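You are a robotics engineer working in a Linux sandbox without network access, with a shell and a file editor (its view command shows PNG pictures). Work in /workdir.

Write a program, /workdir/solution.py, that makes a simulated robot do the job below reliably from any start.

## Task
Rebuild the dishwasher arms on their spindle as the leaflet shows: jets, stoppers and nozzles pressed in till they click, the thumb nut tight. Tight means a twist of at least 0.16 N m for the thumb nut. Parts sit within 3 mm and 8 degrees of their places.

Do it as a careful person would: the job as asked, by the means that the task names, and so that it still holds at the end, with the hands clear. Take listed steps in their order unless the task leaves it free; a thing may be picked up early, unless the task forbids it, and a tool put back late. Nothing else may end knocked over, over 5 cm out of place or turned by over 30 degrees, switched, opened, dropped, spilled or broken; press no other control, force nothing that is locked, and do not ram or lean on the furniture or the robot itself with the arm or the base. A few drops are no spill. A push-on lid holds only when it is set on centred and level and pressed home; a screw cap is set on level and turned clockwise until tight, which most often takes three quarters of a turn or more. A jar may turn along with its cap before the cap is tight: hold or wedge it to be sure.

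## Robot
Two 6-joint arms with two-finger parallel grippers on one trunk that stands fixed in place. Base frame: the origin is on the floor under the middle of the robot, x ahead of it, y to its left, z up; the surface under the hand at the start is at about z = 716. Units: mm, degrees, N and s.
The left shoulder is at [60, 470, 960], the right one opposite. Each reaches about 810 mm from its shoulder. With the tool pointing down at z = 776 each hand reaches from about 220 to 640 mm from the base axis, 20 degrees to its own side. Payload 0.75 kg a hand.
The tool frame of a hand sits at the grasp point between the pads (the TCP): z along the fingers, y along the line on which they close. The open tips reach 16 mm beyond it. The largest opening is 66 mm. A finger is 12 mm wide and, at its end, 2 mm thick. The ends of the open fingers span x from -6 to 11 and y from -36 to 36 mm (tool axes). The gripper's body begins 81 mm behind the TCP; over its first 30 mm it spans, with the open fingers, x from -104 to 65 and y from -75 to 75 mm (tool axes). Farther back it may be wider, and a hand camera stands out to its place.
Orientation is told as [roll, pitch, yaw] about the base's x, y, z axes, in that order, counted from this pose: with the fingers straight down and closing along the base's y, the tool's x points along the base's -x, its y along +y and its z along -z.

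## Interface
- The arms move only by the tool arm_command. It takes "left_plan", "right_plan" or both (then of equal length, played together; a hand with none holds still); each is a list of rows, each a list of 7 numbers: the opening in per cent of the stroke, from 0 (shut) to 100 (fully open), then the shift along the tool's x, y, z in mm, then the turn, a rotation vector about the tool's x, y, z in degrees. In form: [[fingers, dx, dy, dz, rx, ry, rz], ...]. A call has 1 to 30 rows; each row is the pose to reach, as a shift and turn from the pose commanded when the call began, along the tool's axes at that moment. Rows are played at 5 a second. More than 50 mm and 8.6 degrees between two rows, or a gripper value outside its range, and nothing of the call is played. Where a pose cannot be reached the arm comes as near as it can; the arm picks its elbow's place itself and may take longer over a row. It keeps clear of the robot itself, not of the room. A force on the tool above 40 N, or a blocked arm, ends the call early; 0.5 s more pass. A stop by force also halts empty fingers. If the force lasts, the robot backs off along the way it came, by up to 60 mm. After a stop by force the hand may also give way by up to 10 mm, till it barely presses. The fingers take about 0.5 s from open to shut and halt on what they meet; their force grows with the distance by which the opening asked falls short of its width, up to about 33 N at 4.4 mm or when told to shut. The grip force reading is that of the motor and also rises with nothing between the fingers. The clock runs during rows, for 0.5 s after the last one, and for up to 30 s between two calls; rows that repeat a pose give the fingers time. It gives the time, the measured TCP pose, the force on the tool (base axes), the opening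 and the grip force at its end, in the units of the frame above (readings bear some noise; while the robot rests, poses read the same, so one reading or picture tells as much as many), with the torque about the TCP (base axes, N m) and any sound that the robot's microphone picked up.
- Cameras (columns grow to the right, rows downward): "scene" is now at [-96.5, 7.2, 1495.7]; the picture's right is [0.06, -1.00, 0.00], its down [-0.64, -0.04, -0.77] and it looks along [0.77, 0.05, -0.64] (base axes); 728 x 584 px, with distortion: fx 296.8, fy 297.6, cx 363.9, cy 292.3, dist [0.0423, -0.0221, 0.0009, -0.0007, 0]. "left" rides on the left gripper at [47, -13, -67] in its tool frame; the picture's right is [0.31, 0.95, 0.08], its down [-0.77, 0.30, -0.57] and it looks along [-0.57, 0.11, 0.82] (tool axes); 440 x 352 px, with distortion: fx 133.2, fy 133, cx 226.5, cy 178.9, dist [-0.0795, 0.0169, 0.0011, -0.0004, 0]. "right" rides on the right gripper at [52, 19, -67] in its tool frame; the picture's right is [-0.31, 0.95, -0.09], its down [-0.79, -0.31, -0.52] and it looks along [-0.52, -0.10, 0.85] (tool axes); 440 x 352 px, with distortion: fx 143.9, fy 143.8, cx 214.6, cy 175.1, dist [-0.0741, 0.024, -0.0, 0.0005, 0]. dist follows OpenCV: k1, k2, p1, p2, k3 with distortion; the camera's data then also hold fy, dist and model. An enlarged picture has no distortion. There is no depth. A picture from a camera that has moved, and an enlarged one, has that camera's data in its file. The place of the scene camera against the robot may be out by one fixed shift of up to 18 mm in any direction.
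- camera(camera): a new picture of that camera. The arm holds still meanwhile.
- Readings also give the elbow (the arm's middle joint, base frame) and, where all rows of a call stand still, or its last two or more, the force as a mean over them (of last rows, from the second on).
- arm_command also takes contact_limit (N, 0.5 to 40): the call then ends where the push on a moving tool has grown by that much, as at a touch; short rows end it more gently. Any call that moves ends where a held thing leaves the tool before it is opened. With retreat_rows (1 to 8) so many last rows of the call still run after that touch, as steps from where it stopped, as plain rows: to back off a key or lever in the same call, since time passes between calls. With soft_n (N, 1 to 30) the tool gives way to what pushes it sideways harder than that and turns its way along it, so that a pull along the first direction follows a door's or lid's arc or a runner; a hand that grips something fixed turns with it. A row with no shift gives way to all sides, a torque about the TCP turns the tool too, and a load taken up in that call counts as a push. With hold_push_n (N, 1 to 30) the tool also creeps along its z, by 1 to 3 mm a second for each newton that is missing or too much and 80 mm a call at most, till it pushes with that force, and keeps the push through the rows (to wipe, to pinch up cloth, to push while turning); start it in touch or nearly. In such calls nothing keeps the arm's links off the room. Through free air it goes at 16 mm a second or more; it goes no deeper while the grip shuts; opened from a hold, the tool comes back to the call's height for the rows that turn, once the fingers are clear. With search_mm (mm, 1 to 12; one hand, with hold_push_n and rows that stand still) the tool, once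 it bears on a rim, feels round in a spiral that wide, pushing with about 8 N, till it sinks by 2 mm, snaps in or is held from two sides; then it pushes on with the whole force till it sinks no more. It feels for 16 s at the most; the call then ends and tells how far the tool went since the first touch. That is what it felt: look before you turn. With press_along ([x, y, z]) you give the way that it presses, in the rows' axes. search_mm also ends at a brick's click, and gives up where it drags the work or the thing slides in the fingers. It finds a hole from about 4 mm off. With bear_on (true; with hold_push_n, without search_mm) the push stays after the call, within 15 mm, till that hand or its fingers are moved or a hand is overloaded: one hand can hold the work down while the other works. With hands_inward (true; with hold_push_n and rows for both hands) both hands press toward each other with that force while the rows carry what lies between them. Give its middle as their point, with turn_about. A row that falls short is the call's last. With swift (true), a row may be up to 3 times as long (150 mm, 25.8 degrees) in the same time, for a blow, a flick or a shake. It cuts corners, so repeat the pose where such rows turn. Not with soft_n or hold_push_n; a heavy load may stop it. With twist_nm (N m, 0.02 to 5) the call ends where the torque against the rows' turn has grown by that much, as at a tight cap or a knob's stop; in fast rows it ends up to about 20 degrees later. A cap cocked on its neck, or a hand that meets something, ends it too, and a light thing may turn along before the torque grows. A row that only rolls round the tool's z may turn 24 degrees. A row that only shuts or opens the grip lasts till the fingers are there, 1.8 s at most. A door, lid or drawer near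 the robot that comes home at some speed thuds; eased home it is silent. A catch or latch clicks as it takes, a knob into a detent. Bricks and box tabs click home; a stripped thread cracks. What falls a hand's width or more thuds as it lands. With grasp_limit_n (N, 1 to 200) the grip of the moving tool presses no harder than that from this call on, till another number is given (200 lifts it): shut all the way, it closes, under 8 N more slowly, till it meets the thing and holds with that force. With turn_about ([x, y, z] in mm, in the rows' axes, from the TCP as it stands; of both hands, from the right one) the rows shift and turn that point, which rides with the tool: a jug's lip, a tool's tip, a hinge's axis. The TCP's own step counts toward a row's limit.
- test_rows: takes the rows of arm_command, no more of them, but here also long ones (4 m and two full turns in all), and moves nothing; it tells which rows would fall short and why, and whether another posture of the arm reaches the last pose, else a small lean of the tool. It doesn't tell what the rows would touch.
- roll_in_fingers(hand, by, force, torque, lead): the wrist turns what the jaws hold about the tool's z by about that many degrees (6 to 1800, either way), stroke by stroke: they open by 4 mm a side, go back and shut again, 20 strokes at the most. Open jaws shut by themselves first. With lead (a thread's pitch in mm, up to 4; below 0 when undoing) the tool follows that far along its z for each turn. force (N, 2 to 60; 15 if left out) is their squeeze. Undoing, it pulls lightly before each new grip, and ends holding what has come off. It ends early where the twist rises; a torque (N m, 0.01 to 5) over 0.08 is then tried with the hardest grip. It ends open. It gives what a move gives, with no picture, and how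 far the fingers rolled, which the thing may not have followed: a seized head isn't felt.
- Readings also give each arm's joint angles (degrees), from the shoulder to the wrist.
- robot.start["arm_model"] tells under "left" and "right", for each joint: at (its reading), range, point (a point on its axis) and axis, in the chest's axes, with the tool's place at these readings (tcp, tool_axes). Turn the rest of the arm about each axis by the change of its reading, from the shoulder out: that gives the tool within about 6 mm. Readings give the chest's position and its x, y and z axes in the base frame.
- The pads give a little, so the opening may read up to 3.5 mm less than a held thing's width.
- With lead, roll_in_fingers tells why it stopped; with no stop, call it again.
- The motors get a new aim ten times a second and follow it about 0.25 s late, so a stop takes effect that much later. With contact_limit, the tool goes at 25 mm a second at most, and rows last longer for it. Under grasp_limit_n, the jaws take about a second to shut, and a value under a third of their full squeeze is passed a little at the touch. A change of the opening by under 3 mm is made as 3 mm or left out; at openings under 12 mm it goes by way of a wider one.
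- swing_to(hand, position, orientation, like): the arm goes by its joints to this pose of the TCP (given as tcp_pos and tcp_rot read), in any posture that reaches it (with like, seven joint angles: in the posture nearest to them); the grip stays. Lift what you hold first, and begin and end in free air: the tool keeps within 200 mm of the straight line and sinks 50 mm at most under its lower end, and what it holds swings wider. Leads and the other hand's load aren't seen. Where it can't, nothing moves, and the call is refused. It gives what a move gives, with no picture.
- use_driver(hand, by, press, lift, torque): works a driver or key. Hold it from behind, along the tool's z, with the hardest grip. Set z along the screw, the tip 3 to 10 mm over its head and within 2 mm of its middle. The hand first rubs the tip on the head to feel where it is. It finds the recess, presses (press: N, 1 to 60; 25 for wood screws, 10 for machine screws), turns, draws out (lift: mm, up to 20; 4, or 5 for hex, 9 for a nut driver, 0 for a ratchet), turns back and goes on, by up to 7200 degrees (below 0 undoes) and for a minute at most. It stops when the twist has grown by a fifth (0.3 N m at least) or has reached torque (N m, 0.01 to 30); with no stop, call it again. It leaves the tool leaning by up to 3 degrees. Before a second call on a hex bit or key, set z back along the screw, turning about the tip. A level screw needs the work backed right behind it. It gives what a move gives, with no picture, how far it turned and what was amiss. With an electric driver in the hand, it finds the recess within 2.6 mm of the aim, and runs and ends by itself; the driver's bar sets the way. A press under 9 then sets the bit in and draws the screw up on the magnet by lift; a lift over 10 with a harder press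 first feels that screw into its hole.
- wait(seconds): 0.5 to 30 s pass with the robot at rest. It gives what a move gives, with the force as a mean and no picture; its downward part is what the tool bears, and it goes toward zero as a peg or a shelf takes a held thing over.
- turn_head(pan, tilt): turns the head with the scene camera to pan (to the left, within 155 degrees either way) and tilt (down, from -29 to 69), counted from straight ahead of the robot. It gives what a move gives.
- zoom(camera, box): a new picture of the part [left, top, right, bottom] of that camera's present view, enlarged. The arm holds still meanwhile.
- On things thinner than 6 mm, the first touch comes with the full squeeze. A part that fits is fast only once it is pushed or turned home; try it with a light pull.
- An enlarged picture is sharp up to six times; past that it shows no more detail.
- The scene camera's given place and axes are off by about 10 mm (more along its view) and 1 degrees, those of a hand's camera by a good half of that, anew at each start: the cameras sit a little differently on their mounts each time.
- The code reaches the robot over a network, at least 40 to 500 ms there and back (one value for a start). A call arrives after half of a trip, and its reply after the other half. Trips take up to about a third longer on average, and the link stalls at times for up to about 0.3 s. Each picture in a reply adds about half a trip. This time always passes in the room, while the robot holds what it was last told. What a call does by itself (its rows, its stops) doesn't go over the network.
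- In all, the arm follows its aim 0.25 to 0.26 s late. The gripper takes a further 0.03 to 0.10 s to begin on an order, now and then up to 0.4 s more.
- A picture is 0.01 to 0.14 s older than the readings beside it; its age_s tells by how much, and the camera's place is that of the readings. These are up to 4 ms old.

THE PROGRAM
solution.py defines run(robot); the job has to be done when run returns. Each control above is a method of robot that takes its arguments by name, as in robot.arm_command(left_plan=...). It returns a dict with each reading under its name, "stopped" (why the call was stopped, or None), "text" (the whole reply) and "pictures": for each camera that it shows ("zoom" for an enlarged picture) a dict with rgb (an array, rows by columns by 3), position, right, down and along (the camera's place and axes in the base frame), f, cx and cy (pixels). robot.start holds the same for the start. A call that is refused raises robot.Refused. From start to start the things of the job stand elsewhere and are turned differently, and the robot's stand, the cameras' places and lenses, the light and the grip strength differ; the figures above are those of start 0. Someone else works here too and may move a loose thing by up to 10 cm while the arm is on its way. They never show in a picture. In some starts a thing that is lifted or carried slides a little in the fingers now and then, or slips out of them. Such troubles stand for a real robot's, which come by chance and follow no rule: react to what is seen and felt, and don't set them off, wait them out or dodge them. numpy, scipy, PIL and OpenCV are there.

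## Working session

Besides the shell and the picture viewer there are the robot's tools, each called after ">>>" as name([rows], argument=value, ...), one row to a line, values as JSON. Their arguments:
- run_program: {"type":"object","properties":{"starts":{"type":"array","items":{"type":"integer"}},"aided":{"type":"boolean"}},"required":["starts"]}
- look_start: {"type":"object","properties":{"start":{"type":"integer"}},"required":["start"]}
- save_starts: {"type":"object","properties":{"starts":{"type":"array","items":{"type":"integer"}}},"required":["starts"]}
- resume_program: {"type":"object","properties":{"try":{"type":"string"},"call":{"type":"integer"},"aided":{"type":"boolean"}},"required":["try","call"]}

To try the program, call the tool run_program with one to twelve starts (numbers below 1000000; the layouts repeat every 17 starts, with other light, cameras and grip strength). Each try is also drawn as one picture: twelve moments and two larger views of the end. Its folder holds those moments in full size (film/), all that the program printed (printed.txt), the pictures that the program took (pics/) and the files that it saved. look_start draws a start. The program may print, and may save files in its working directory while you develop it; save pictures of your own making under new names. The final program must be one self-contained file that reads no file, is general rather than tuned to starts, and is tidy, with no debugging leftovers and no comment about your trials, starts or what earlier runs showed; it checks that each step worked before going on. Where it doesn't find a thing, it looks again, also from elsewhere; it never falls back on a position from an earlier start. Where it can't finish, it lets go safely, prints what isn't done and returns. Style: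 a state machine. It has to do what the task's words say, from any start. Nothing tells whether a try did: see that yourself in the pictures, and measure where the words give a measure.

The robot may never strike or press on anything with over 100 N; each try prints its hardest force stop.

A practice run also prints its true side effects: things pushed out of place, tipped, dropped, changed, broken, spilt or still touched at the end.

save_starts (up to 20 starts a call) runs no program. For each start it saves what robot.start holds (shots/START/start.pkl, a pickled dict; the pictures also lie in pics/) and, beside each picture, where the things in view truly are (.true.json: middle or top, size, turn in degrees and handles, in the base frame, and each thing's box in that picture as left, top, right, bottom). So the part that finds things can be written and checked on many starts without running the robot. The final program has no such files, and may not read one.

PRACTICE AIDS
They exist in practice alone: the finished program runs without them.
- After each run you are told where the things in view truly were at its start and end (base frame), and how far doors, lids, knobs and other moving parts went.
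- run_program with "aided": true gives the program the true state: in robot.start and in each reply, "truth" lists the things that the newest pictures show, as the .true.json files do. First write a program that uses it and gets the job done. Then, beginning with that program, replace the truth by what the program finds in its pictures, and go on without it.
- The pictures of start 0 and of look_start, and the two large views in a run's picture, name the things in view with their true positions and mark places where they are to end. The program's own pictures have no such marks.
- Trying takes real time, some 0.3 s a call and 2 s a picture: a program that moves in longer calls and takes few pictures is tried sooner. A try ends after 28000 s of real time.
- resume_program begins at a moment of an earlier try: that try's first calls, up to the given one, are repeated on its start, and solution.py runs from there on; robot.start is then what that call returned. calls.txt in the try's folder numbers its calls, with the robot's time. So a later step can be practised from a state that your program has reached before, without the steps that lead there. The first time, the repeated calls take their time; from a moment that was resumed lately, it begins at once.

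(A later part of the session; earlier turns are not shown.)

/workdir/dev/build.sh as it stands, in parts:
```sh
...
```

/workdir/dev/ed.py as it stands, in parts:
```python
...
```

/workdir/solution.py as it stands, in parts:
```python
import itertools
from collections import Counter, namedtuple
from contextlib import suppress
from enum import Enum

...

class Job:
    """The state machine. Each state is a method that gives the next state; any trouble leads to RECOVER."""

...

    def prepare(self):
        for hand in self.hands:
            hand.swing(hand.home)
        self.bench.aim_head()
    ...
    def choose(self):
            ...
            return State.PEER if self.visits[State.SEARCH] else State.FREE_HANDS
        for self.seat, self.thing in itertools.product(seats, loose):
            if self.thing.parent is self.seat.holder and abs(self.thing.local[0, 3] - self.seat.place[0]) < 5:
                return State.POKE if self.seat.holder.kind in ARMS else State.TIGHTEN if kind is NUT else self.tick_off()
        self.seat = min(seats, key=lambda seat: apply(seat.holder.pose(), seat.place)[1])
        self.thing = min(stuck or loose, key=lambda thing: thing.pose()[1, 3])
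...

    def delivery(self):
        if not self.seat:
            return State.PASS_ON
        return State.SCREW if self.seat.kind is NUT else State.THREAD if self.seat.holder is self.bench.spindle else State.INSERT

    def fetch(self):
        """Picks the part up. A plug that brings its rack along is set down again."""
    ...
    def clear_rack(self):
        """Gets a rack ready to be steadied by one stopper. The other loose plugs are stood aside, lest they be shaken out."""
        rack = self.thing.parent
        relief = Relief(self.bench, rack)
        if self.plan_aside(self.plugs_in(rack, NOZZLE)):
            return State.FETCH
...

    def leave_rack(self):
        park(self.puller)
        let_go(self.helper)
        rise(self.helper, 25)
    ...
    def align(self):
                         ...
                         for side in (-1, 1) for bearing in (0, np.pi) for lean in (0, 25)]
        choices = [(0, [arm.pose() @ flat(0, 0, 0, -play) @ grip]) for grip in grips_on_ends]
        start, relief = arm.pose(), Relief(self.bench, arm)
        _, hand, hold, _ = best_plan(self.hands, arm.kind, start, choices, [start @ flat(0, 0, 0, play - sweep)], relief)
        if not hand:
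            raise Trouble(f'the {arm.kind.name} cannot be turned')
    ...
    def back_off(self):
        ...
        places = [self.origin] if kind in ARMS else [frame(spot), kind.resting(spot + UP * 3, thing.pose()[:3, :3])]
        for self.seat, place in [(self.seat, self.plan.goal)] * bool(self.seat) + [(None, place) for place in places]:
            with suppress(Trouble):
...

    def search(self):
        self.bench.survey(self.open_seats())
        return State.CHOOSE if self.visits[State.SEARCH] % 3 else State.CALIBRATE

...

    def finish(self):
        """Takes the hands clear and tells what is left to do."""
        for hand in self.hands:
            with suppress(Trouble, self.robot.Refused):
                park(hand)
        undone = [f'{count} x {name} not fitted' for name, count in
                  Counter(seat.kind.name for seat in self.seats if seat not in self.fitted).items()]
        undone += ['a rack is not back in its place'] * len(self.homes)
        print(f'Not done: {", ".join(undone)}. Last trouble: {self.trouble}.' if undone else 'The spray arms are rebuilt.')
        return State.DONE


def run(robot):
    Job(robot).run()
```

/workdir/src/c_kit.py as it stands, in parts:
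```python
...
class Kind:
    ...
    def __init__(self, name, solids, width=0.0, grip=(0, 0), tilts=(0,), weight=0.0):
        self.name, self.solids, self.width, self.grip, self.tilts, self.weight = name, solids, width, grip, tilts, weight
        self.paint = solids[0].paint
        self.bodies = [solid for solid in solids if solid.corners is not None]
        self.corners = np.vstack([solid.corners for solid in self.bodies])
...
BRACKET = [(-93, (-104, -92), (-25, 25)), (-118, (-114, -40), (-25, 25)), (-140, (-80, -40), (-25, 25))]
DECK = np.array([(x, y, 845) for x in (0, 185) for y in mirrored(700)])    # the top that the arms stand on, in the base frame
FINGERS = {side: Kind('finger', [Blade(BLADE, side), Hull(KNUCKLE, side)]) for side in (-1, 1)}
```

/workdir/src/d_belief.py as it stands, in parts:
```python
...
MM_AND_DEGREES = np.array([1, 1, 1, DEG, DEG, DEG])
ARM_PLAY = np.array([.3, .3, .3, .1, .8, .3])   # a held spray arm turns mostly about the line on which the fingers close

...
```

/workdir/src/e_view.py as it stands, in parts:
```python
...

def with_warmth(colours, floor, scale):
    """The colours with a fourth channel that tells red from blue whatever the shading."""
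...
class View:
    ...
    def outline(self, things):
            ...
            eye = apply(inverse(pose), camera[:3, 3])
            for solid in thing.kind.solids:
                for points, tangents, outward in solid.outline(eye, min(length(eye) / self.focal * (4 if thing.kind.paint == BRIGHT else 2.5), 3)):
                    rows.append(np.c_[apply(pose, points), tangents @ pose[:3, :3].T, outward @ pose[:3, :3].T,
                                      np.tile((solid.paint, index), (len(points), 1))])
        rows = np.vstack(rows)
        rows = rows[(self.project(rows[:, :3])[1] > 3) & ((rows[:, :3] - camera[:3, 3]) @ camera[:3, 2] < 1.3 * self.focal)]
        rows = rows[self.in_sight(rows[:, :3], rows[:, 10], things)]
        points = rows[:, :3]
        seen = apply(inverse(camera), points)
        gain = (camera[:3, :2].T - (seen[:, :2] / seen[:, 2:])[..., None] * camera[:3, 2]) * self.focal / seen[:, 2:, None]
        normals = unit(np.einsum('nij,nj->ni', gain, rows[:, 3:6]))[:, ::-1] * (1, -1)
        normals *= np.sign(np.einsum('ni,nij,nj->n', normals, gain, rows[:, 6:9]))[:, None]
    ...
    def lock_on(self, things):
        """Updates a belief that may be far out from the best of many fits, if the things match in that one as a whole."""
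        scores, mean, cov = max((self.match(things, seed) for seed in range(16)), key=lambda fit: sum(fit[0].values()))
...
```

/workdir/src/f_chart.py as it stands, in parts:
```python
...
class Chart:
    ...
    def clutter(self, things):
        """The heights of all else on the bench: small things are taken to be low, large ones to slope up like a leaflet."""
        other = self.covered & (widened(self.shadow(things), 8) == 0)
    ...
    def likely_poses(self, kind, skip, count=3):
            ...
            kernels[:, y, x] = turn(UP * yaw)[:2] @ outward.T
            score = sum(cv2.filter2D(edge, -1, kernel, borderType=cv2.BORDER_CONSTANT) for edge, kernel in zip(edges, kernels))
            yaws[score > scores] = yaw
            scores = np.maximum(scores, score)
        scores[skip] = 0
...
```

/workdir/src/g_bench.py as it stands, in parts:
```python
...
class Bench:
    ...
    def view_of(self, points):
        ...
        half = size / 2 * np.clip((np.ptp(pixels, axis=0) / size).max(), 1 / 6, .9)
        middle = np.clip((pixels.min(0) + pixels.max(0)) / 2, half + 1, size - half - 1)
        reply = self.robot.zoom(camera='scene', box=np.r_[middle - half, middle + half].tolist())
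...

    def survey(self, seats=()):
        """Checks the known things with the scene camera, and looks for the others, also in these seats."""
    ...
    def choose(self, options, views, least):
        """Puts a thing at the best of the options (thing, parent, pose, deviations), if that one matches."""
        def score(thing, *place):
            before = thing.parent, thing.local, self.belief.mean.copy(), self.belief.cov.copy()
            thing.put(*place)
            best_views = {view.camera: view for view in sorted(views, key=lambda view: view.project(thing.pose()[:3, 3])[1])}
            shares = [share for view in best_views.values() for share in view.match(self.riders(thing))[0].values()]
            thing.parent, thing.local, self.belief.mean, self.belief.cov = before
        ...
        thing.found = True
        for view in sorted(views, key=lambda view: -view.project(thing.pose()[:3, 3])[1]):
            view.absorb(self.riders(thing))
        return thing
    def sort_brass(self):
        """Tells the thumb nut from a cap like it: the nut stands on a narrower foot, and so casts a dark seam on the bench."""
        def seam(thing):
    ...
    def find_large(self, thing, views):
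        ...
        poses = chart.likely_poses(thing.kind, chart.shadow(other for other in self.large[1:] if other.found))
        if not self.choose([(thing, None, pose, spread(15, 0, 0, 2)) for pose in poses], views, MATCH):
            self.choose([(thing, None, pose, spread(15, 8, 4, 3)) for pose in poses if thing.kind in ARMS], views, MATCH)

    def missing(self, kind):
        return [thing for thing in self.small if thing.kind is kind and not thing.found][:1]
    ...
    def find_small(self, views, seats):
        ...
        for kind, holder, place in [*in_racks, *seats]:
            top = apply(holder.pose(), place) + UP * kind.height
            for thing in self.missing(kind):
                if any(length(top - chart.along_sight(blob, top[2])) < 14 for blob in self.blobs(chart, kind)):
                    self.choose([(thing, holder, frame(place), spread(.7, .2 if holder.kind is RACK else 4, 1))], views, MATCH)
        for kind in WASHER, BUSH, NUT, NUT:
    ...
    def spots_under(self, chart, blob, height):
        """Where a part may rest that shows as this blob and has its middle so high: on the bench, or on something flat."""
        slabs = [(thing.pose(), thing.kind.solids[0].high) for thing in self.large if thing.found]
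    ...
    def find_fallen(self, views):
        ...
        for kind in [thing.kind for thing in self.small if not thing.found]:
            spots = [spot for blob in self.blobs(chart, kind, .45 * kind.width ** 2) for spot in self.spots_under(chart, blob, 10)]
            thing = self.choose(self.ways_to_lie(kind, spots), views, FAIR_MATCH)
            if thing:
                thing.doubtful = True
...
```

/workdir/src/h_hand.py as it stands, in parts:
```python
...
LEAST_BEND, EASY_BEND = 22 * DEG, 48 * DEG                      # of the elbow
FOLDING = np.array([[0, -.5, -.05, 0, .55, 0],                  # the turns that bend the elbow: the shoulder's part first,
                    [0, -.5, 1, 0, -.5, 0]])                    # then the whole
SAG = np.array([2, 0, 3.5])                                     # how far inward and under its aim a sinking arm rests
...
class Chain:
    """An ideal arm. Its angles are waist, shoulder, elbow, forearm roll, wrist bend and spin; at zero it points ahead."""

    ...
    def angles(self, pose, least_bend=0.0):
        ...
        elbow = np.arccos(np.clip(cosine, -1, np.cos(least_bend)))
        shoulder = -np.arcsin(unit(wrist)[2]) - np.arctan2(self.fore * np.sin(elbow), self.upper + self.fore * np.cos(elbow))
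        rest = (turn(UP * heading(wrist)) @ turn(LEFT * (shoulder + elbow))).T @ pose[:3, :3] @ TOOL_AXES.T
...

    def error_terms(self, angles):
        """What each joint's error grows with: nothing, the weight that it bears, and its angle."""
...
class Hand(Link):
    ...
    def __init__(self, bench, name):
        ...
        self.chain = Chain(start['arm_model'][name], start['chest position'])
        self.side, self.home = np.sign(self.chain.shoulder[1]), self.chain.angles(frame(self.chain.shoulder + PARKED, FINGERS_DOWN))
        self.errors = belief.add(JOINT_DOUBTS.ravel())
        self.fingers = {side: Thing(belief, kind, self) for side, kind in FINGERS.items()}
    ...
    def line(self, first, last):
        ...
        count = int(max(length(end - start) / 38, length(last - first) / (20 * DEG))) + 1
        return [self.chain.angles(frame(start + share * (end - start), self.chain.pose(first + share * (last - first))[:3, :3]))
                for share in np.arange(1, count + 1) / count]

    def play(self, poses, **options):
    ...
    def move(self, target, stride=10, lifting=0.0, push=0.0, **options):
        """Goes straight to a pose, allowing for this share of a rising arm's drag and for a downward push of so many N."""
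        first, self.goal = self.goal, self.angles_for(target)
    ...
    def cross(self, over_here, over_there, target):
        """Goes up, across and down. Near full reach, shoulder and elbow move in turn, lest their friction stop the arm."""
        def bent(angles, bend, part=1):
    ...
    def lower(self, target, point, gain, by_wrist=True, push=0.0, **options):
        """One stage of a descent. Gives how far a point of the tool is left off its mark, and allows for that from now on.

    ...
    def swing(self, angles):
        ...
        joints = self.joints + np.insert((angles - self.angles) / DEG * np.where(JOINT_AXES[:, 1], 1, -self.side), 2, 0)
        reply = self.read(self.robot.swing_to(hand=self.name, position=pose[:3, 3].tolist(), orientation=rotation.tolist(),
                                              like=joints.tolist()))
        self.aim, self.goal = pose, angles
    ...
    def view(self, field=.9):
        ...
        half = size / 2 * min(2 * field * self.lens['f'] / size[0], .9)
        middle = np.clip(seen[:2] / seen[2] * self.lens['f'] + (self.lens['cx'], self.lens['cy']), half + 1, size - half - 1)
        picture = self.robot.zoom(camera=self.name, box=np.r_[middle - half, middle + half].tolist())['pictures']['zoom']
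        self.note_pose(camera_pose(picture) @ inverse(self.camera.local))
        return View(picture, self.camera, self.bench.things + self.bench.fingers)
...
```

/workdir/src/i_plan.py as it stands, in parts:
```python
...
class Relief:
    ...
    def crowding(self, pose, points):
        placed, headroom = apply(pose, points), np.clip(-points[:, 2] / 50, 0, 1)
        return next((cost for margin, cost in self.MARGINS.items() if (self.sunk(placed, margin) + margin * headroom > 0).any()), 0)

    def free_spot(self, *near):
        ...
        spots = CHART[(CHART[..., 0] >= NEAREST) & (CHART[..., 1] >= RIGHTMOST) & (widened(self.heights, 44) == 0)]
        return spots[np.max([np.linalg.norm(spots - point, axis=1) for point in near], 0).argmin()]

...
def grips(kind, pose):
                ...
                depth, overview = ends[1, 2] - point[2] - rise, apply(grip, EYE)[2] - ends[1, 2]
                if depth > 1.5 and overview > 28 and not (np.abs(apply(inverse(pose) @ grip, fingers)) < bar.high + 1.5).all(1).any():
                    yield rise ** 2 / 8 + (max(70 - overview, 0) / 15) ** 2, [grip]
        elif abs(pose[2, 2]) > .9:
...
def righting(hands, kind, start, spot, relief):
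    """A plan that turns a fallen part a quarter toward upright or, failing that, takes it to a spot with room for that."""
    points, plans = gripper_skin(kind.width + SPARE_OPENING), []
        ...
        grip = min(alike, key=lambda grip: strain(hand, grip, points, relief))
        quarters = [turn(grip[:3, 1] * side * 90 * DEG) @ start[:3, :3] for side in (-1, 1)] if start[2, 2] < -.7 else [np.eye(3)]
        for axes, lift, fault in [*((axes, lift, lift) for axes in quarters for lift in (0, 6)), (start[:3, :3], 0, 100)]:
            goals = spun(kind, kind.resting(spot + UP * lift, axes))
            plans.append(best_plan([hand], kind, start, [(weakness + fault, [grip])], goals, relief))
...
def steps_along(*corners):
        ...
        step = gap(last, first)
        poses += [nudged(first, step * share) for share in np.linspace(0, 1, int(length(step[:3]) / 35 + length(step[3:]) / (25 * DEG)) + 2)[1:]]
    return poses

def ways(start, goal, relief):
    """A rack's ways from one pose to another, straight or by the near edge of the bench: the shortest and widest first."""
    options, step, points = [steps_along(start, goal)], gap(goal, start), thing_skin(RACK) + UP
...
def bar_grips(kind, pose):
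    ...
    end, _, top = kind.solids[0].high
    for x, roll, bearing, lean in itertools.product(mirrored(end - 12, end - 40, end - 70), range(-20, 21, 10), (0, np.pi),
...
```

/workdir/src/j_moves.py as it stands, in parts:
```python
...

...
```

```bash
cd /workdir && rm -rf /tmp/src_054b && cp -r src /tmp/src_054b && cd dev && cat > /tmp/tidy1.py <<'E'
from ed import *
sub('c',"""        self.name, self.solids, self.width, self.grip, self.tilts, self.weight = name, solids, width, grip, tilts, weight
        self.paint = solids[0].paint
""","""        self.name, self.solids, self.paint = name, solids, solids[0].paint
        self.width, self.grip, self.tilts, self.weight = width, grip, tilts, weight
""")
sub('c',"    # the top that the arms stand on, in the base frame","    # the robot's own top, in the base frame")
sub('d',"# a held spray arm turns mostly about the line on which the fingers close","# a held spray arm turns mostly about the fingers' closing line")
sub('e',"""            for solid in thing.kind.solids:
                for points, tangents, outward in solid.outline(eye, min(length(eye) / self.focal * (4 if thing.kind.paint == BRIGHT else 2.5), 3)):
""","""            spacing = min(length(eye) / self.focal * (4 if thing.kind.paint == BRIGHT else 2.5), 3)
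            for solid in thing.kind.solids:
                for points, tangents, outward in solid.outline(eye, spacing):
""")
sub('e',"""        rows = rows[(self.project(rows[:, :3])[1] > 3) & ((rows[:, :3] - camera[:3, 3]) @ camera[:3, 2] < 1.3 * self.focal)]
""","""        sharp = (rows[:, :3] - camera[:3, 3]) @ camera[:3, 2] < 1.3 * self.focal
        rows = rows[sharp & (self.project(rows[:, :3])[1] > 3)]
""")
sub('e',"""        gain = (camera[:3, :2].T - (seen[:, :2] / seen[:, 2:])[..., None] * camera[:3, 2]) * self.focal / seen[:, 2:, None]
""","""        slants = seen[:, :2] / seen[:, 2:]
        gain = (camera[:3, :2].T - slants[..., None] * camera[:3, 2]) * self.focal / seen[:, 2:, None]
""")
sub('e',"Updates a belief that may be far out from the best of many fits, if the things match in that one as a whole.","Updates a belief that may be far out from the best of many fits, if the things match in it as a whole.")
sub('f',"The heights of all else on the bench: small things are taken to be low, large ones to slope up like a leaflet.","The heights of all else on the bench: small things are taken to be low, large ones to slope like leaflets.")
sub('f',"""            score = sum(cv2.filter2D(edge, -1, kernel, borderType=cv2.BORDER_CONSTANT) for edge, kernel in zip(edges, kernels))
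""","""            score = sum(cv2.filter2D(edge, -1, kernel, borderType=cv2.BORDER_CONSTANT)
                        for edge, kernel in zip(edges, kernels))
""")
sub('g',"""            best_views = {view.camera: view for view in sorted(views, key=lambda view: view.project(thing.pose()[:3, 3])[1])}
""","""            best_views = {view.camera: view for view in ranked(thing)[::-1]}
""")
sub('g',"""        def score(thing, *place):
""","""        def ranked(thing):
            return sorted(views, key=lambda view: -view.project(thing.pose()[:3, 3])[1])

        def score(thing, *place):
""")
sub('g',"""        for view in sorted(views, key=lambda view: -view.project(thing.pose()[:3, 3])[1]):
            view.absorb""","""        for view in ranked(thing):
            view.absorb""")
sub('g',"Tells the thumb nut from a cap like it: the nut stands on a narrower foot, and so casts a dark seam on the bench.","Tells the thumb nut from a cap like it: the nut stands on a narrower foot, which casts a dark seam.")
sub('g',"""        if not self.choose([(thing, None, pose, spread(15, 0, 0, 2)) for pose in poses], views, MATCH):
            self.choose([(thing, None, pose, spread(15, 8, 4, 3)) for pose in poses if thing.kind in ARMS], views, MATCH)
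""","""        self.choose([(thing, None, pose, spread(15, 0, 0, 2)) for pose in poses], views, MATCH)
        if not thing.found and thing.kind in ARMS:      # it may rest on something
            self.choose([(thing, None, pose, spread(15, 8, 4, 3)) for pose in poses], views, MATCH)
""")
sub('g',"""            top = apply(holder.pose(), place) + UP * kind.height
""","""            top, play = apply(holder.pose(), place) + UP * kind.height, spread(.7, .2 if holder.kind is RACK else 4, 1)
""")
sub('g',"frame(place), spread(.7, .2 if holder.kind is RACK else 4, 1))]","frame(place), play)]")
sub('g',"Where a part may rest that shows as this blob and has its middle so high: on the bench, or on something flat.","Where a part may rest that shows as this blob and has its middle so high: on the bench or a flat thing.")
sub('g',"""            spots = [spot for blob in self.blobs(chart, kind, .45 * kind.width ** 2) for spot in self.spots_under(chart, blob, 10)]
""","""            spots = [spot for blob in self.blobs(chart, kind, .45 * kind.width ** 2)
                     for spot in self.spots_under(chart, blob, 10)]
""")
sub('h',"# the turns that bend the elbow: the shoulder's part first,","# the turns that bend the elbow: the shoulder's part,")
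sub('h',"# then the whole","# and the whole")
sub('h',"An ideal arm. Its angles are waist, shoulder, elbow, forearm roll, wrist bend and spin; at zero it points ahead.","An ideal arm with waist, shoulder, elbow, forearm roll, wrist bend and spin; at zero angles it points ahead.")
cut('h',"        shoulder = -np.arcsin(unit(wrist)[2])","    def error_terms","""        crook = np.arctan2(self.fore * np.sin(elbow), self.upper + self.fore * np.cos(elbow))
        waist, shoulder = heading(wrist), -np.arcsin(unit(wrist)[2]) - crook
        rest = (turn(UP * waist) @ turn(LEFT * (shoulder + elbow))).T @ pose[:3, :3] @ TOOL_AXES.T
        down = np.copysign(1, -rest[2, 0])
        roll, spin = np.arctan2(down * rest[1, 0], -down * rest[2, 0]), np.arctan2(down * rest[0, 1], down * rest[0, 2])
        return np.array([waist, shoulder, elbow, roll, down * np.arccos(np.clip(rest[0, 0], -1, 1)), spin])

""")
sub('h',"""        self.side, self.home = np.sign(self.chain.shoulder[1]), self.chain.angles(frame(self.chain.shoulder + PARKED, FINGERS_DOWN))
""","""        self.side = np.sign(self.chain.shoulder[1])
        self.home = self.chain.angles(frame(self.chain.shoulder + PARKED, FINGERS_DOWN))
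""")
sub('h',"""        return [self.chain.angles(frame(start + share * (end - start), self.chain.pose(first + share * (last - first))[:3, :3]))
                for share in np.arange(1, count + 1) / count]
""","""        steps = zip(np.linspace(start, end, count + 1)[1:], np.linspace(first, last, count + 1)[1:])
        return [self.chain.angles(frame(point, self.chain.pose(angles)[:3, :3])) for point, angles in steps]
""")
sub('h',"allowing for this share of a rising arm's drag and for a downward push of so many N.","allowing for this share of a rising arm's drag and for a downward push (N).")
sub('h',"Near full reach, shoulder and elbow move in turn, lest their friction stop the arm.","Near full reach, shoulder and elbow move in turn, lest friction stop the arm.")
sub('h',"One stage of a descent. Gives how far a point of the tool is left off its mark, and allows for that from now on.","One stage of a descent. Gives how far a point of the tool misses its mark, and allows for that from now on.")
sub('h',"""position=pose[:3, 3].tolist(), orientation=rotation.tolist(),
                                              like=joints.tolist()))""","""position=pose[:3, 3].tolist(),
                                              orientation=rotation.tolist(), like=joints.tolist()))""")
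cut('h',"        middle = np.clip(seen[:2] / seen[2]","        self.note_pose(camera_pose(picture)","""        middle = seen[:2] / seen[2] * self.lens['f'] + (self.lens['cx'], self.lens['cy'])
        picture = enlarged(self.robot, self.name, size, middle, half)
""")
cut('g',"        middle = np.clip((pixels.min(0)","    def survey","""        picture = enlarged(self.robot, 'scene', size, (pixels.min(0) + pixels.max(0)) / 2, half)
        return View(picture, self.camera, self.things + self.fingers)

""")
sub('e',"def with_warmth(",'''def enlarged(robot, camera, size, middle, half):
    """A picture of the part of a camera's view that reaches so far from a pixel, moved inside the view if need be."""
    middle = np.clip(middle, half + 1, size - half - 1)
    return robot.zoom(camera=camera, box=np.r_[middle - half, middle + half].tolist())['pictures']['zoom']


def with_warmth(''')
sub('i',"""        return next((cost for margin, cost in self.MARGINS.items() if (self.sunk(placed, margin) + margin * headroom > 0).any()), 0)
""","""        for margin, cost in self.MARGINS.items():
            if (self.sunk(placed, margin) + margin * headroom > 0).any():
                return cost
        return 0
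""")
sub('i',"""        return spots[np.max(""","""        if not len(spots):
            raise Trouble('there is no free spot on the bench')
        return spots[np.max(""")
sub('i',"""                if depth > 1.5 and overview > 28 and not (np.abs(apply(inverse(pose) @ grip, fingers)) < bar.high + 1.5).all(1).any():
""","""                on_bar = (np.abs(apply(inverse(pose) @ grip, fingers)) < bar.high + 1.5).all(1).any()
                if depth > 1.5 and overview > 28 and not on_bar:
""")
sub('i',"A plan that turns a fallen part a quarter toward upright or, failing that, takes it to a spot with room for that.","A plan that turns a fallen part a quarter toward upright or, failing that, takes it to where there is room.")
sub('i',"""        quarters = [turn(grip[:3, 1] * side * 90 * DEG) @ start[:3, :3] for side in (-1, 1)] if start[2, 2] < -.7 else [np.eye(3)]
        for axes, lift, fault in [*((axes, lift, lift) for axes in quarters for lift in (0, 6)), (start[:3, :3], 0, 100)]:
""","""        on_its_side = [turn(grip[:3, 1] * side * 90 * DEG) @ start[:3, :3] for side in (-1, 1)]
        turned = [(axes, lift, lift) for axes in (on_its_side if start[2, 2] < -.7 else [np.eye(3)]) for lift in (0, 6)]
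        for axes, lift, fault in [*turned, (start[:3, :3], 0, 100)]:
""")
sub('i',"""        poses += [nudged(first, step * share) for share in np.linspace(0, 1, int(length(step[:3]) / 35 + length(step[3:]) / (25 * DEG)) + 2)[1:]]
""","""        count = int(length(step[:3]) / 35 + length(step[3:]) / (25 * DEG)) + 1
        poses += [nudged(first, step * share) for share in np.linspace(0, 1, count + 1)[1:]]
""")
sub('i',"straight or by the near edge of the bench: the shortest and widest first.","straight or by the bench's near edge: the shortest and widest first.")
sub('i',"""    for x, roll, bearing, lean in itertools.product(mirrored(end - 12, end - 40, end - 70), range(-20, 21, 10), (0, np.pi),
                                                    [0, *mirrored(20, 35)]):
""","""    places, rolls, leans = mirrored(end - 12, end - 40, end - 70), range(-20, 21, 10), [0, *mirrored(20, 35)]
    for x, roll, bearing, lean in itertools.product(places, rolls, (0, np.pi), leans):
""")
sub('j',"frame(unit(EYE - PINCH) * distance) for bearing","frame(unit(EYE - PINCH) * distance)\n             for bearing")
sub('j',"Gives those of the things that show neither where they are believed to be nor close by.","Gives those of the things that show neither at their places nor close by.")
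sub('j',"Brings a point of the tool to just over its place at the pose that target() gives, and watches things on the way.","Brings a point of the tool to just over its place at the pose target(), and watches things on the way.")
sub('j',"in small steps: each only when it is well over its place.","in small steps: each only when it is centred.")
sub('j',"""        hand.lower(nudged(target, np.r_[aside, np.cross(target[:3, 2], aside) / hand.chain.hand]), thing.offset()[:3, 3], .2 * LEVEL)
""","""        swivel = np.cross(target[:3, 2], aside) / hand.chain.hand
        hand.lower(nudged(target, np.r_[aside, swivel]), thing.offset()[:3, 3], .2 * LEVEL)
""")
sub('j',"till it comes to rest and is pushed so hard. Gives","till it rests and is pushed so hard. Gives")
sub('j',"on a thing; top is the height at which they get to it.","on a thing, whose top is so high.")
sub('j',"""    surround(hand, thing, hold, thing.kind.across(hold) + SPARE_OPENING, apply(thing.pose(), thing.kind.corners)[:, 2].max())
    hand.shut()
    if abs(hand.width - thing.kind.across(hold)) > 6:
""","""    width, top = thing.kind.across(hold), apply(thing.pose(), thing.kind.corners)[:, 2].max()
    surround(hand, thing, hold, width + SPARE_OPENING, top)
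    hand.shut()
    if abs(hand.width - width) > 6:
""")
sub('j',"""    thing = hand.held
    approach(hand, lambda: shifted(goal(), UP * entry) @ inverse(thing.offset()), thing.offset()[:3, 3], thing, *watched)
""","""    thing, foot = hand.held, hand.held.offset()[:3, 3]
    approach(hand, lambda: shifted(goal(), UP * entry) @ inverse(thing.offset()), foot, thing, *watched)
""")
sub('j',"Gives the twist beyond the usual one, which is the wrist's friction.","Gives the twist beyond the wrist's usual friction.")
E
PYTHONPATH=. python3 /tmp/tidy1.py && cd .. && dev/build.sh final && python3 dev/lint.py | tail -14
```

```text
2248 solution.py
unused in outline {'eye'}
unused in outline {'spacing'}
unread attrs set()
undefined set()
1774 150 State = Enum('State', 'PREPARE CALIBRATE CHOOSE DRAW_NEAR FETCH CLEAR_RACK SHIFT_RACK STEADY_RACK LEAVE_RACK RETURN_RACK PASS_ON THREAD INSERT PRESS '
1835 123 for height, lean, swing, hand.opening in (130, 10, 0, 60), (100, 0, 0, 50), (70, 20, 35, 35), (60, 0, -35, 45):
1872 121 return State.POKE if self.seat.holder.kind in ARMS else State.TIGHTEN if kind is NUT else self.tick_off()
1884 124 goals, fitting = spun(kind, self.seat.holder.pose() @ frame(self.seat.place)), axial_grips if kind is NUT else grips
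1911 129 return State.SCREW if self.seat.kind is NUT else State.THREAD if self.seat.holder is self.bench.spindle else State.INSERT
1952 126 """Gets a rack ready to be steadied by one stopper. The other loose plugs are stood aside, lest they be shaken out."""
1957 125 if station_cost(self.puller, self.helper, rack, rack.pose(), self.plugs_in(rack, self.thing.kind), relief) == np.inf:
2149 121 _, hand, hold, _ = best_plan(self.hands, arm.kind, start, choices, [start @ flat(0, 0, 0, play - sweep)], relief)
2192 125 self.plan = easiest([hand], spun(kind, place), [inverse(thing.offset())], kind.width + SPARE_OPENING, relief)
2243 123 print(f'Not done: {", ".join(undone)}. Last trouble: {self.trouble}.' if undone else 'The spray arms are rebuilt.')
```

```bash
cd /workdir/dev && cat > /tmp/tidy2.py <<'E'
from ed import *
cut('k',"State = Enum(","class Job:",'''
class State(Enum):
    PREPARE = auto()        # getting ready
    CALIBRATE = auto()
    CHOOSE = auto()         # getting the next part
    DRAW_NEAR = auto()
    FETCH = auto()
    PASS_ON = auto()
    CLEAR_RACK = auto()     # drawing plugs that sit tight in their rack
    SHIFT_RACK = auto()
    STEADY_RACK = auto()
    LEAVE_RACK = auto()
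    RETURN_RACK = auto()
    THREAD = auto()         # fitting the part
    INSERT = auto()
    PRESS = auto()
    POKE = auto()
    ALIGN = auto()
    SCREW = auto()
    TIGHTEN = auto()
    RECOVER = auto()        # after a trouble
    BACK_OFF = auto()
    FREE_HANDS = auto()
    SEARCH = auto()
    PEER = auto()
    INSPECT = auto()
    FINISH = auto()         # the end
    DONE = auto()


''')
sub('a',"from enum import Enum","from enum import Enum, auto")
sub('a',"import itertools\n",'''"""Rebuilds a dishwasher's spray arms on their spindle.

The leaflet's order is: thrust washer, wash arm, six jets, two stoppers, spacer bush, rinse arm, four nozzles, thumb
nut. Jets, stoppers and nozzles are called plugs here.

Every picture is compared with the outlines of simple models of the parts and the fingers. The fit updates one joint
belief about where the parts are and how far the arms and cameras are from their readings, and the hands steer by it.
The state machine, Job, is at the end of the file.
"""

import itertools
''')
sub('k',"""            for height, lean, swing, hand.opening in (130, 10, 0, 60), (100, 0, 0, 50), (70, 20, 35, 35), (60, 0, -35, 45):
""","""            for height, lean, swing, opening in (130, 10, 0, 60), (100, 0, 0, 50), (70, 20, 35, 35), (60, 0, -35, 45):
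                hand.opening = opening
""")
sub('k',"""        for self.seat, self.thing in itertools.product(seats, loose):
            if self.thing.parent is self.seat.holder and abs(self.thing.local[0, 3] - self.seat.place[0]) < 5:
                return State.POKE if self.seat.holder.kind in ARMS else State.TIGHTEN if kind is NUT else self.tick_off()
""","""        for seat, thing in itertools.product(seats, loose):
            if thing.parent is seat.holder and abs(thing.local[0, 3] - seat.place[0]) < 5:      # it is in there already
                self.seat, self.thing = seat, thing
                return State.POKE if kind in PLUGS else State.TIGHTEN if kind is NUT else self.tick_off()
""")
sub('k',"""        goals, fitting = spun(kind, self.seat.holder.pose() @ frame(self.seat.place)), axial_grips if kind is NUT else grips
""","""        goals = spun(kind, self.seat.holder.pose() @ frame(self.seat.place))
        fitting = axial_grips if kind is NUT else grips
""")
sub('k',"""    def delivery(self):
        if not self.seat:
            return State.PASS_ON
        return State.SCREW if self.seat.kind is NUT else State.THREAD if self.seat.holder is self.bench.spindle else State.INSERT
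""","""    def delivery(self):
        \"\"\"The state that deals with the held part.\"\"\"
        if not self.seat:
            return State.PASS_ON
        return State.INSERT if self.seat.kind in PLUGS else State.SCREW if self.seat.kind is NUT else State.THREAD
""")
sub('k',"Gets a rack ready to be steadied by one stopper. The other loose plugs are stood aside, lest they be shaken out.","Gets a rack ready to be steadied by one stopper. Its loose plugs are stood aside, lest they be shaken out.")
sub('k',"""        rack = self.thing.parent
        relief = Relief(self.bench, rack)
""","""        rack = self.thing.parent
        relief, plugs = Relief(self.bench, rack), self.plugs_in(rack, self.thing.kind)
""")
sub('k',"rack.pose(), self.plugs_in(rack, self.thing.kind), relief) == np.inf","rack.pose(), plugs, relief) == np.inf")
sub('k',"""        choices = [(0, [arm.pose() @ flat(0, 0, 0, -play) @ grip]) for grip in grips_on_ends]
        start, relief = arm.pose(), Relief(self.bench, arm)
        _, hand, hold, _ = best_plan(self.hands, arm.kind, start, choices, [start @ flat(0, 0, 0, play - sweep)], relief)
""","""        start, goal = arm.pose(), arm.pose() @ flat(0, 0, 0, play - sweep)
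        choices = [(0, [start @ flat(0, 0, 0, -play) @ grip]) for grip in grips_on_ends]
        _, hand, hold, _ = best_plan(self.hands, arm.kind, start, choices, [goal], Relief(self.bench, arm))
""")
cut('k',"        for self.seat, place in [(self.seat","    def search(self):",'''        holds, opening = [inverse(thing.offset())], kind.width + SPARE_OPENING
        for seat, place in [(self.seat, self.plan.goal)] * bool(self.seat) + [(None, place) for place in places]:
            with suppress(Trouble):
                self.plan, self.seat = easiest([hand], spun(kind, place), holds, opening, relief), seat
                return self.delivery()
        raise Trouble(f'the {kind.name} sits askew in the fingers')

    def free_hands(self):
        """Takes the hands out of the way; one that steadies a rack goes last."""
        for hand in sorted(self.hands, key=lambda hand: bool(hand.anchor)):
            withdraw(hand)
        return State.SEARCH if self.visits[State.RECOVER] < MOST_TROUBLES else State.FINISH

''')
sub('k',"""    def search(self):
""","""    def search(self):
        \"\"\"Looks the bench over. Every third time, the hands learn their errors anew.\"\"\"
""")
sub('k',"""    def prepare(self):
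""","""    def prepare(self):
        \"\"\"Takes the hands out of the view and finds the things.\"\"\"
""")
sub('k',"""    def leave_rack(self):
""","""    def leave_rack(self):
        \"\"\"Lets go of the stopper by which a rack was steadied.\"\"\"
""")
j=open('/workdir/src/j_moves.py').read().rstrip('\n')
open('/workdir/src/j_moves.py','w').write(j+'''


def withdraw(hand):
    """Sets down what is held, right where it is, and parks the hand."""
    thing = hand.held
    if hand.grips():
        hand.reset_trim()
        with suppress(Trouble):
            sink(hand, shifted(thing.pose(), -UP * thing.pose()[2, 3]), 2)
    if thing:
        thing.forget()
    if not hand.opening:
        let_go(hand)
    park(hand)


''')
cut('k',"    def finish(self):","def run(robot)",'''    def finish(self):
        """Takes the hands clear and tells what is left to do."""
        for hand in self.hands:
            with suppress(Trouble, self.robot.Refused):
                withdraw(hand)
        unfitted = Counter(seat.kind.name for seat in self.seats if seat not in self.fitted)
        undone = [f'{count} x {name} not fitted' for name, count in unfitted.items()]
        undone += [f'the {arm.kind.name} is not in line' for arm in self.skewed(2 * ALIGNED)]
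        undone += ['a rack is not back in its place'] * len(self.homes)
        if undone:
            print(f'Not done: {", ".join(undone)}. Last trouble: {self.trouble}.')
        else:
            print('The spray arms are rebuilt.')
        return State.DONE


''')
E
PYTHONPATH=. python3 /tmp/tidy2.py && cd .. && dev/build.sh final && python3 dev/lint.py | tail -5; grep -n "let_go" solution.py; sed -n '/^def let_go/,/^def release/p' solution.py
```

```text
2301 solution.py
unused in outline {'eye'}
unused in outline {'eye'}
unused in outline {'spacing'}
unread attrs set()
undefined set()
1759:def let_go(hand):
1769:    let_go(hand)
1785:        let_go(hand)
2053:        let_go(self.helper)
def let_go(hand):
    """Takes the load off the arm, then opens the fingers."""
    hand.move(hand.pose(), lifting=.35)
    hand.open_to(hand.width + SPARE_OPENING + 1)
    hand.held = hand.anchor = None


def release(hand, parent, local, deviations):
```

```bash
cd /workdir/dev && python3 - <<'E'
from ed import *
sub('j',"""    if not hand.opening:
        let_go(hand)
    park(hand)""","""    if thing or hand.anchor or not hand.opening:
        let_go(hand)
    park(hand)""")
E
cd .. && dev/build.sh dev && rm -rf /tmp/src_055 && cp -r src /tmp/src_055
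```

```text
2401 solution.py
```

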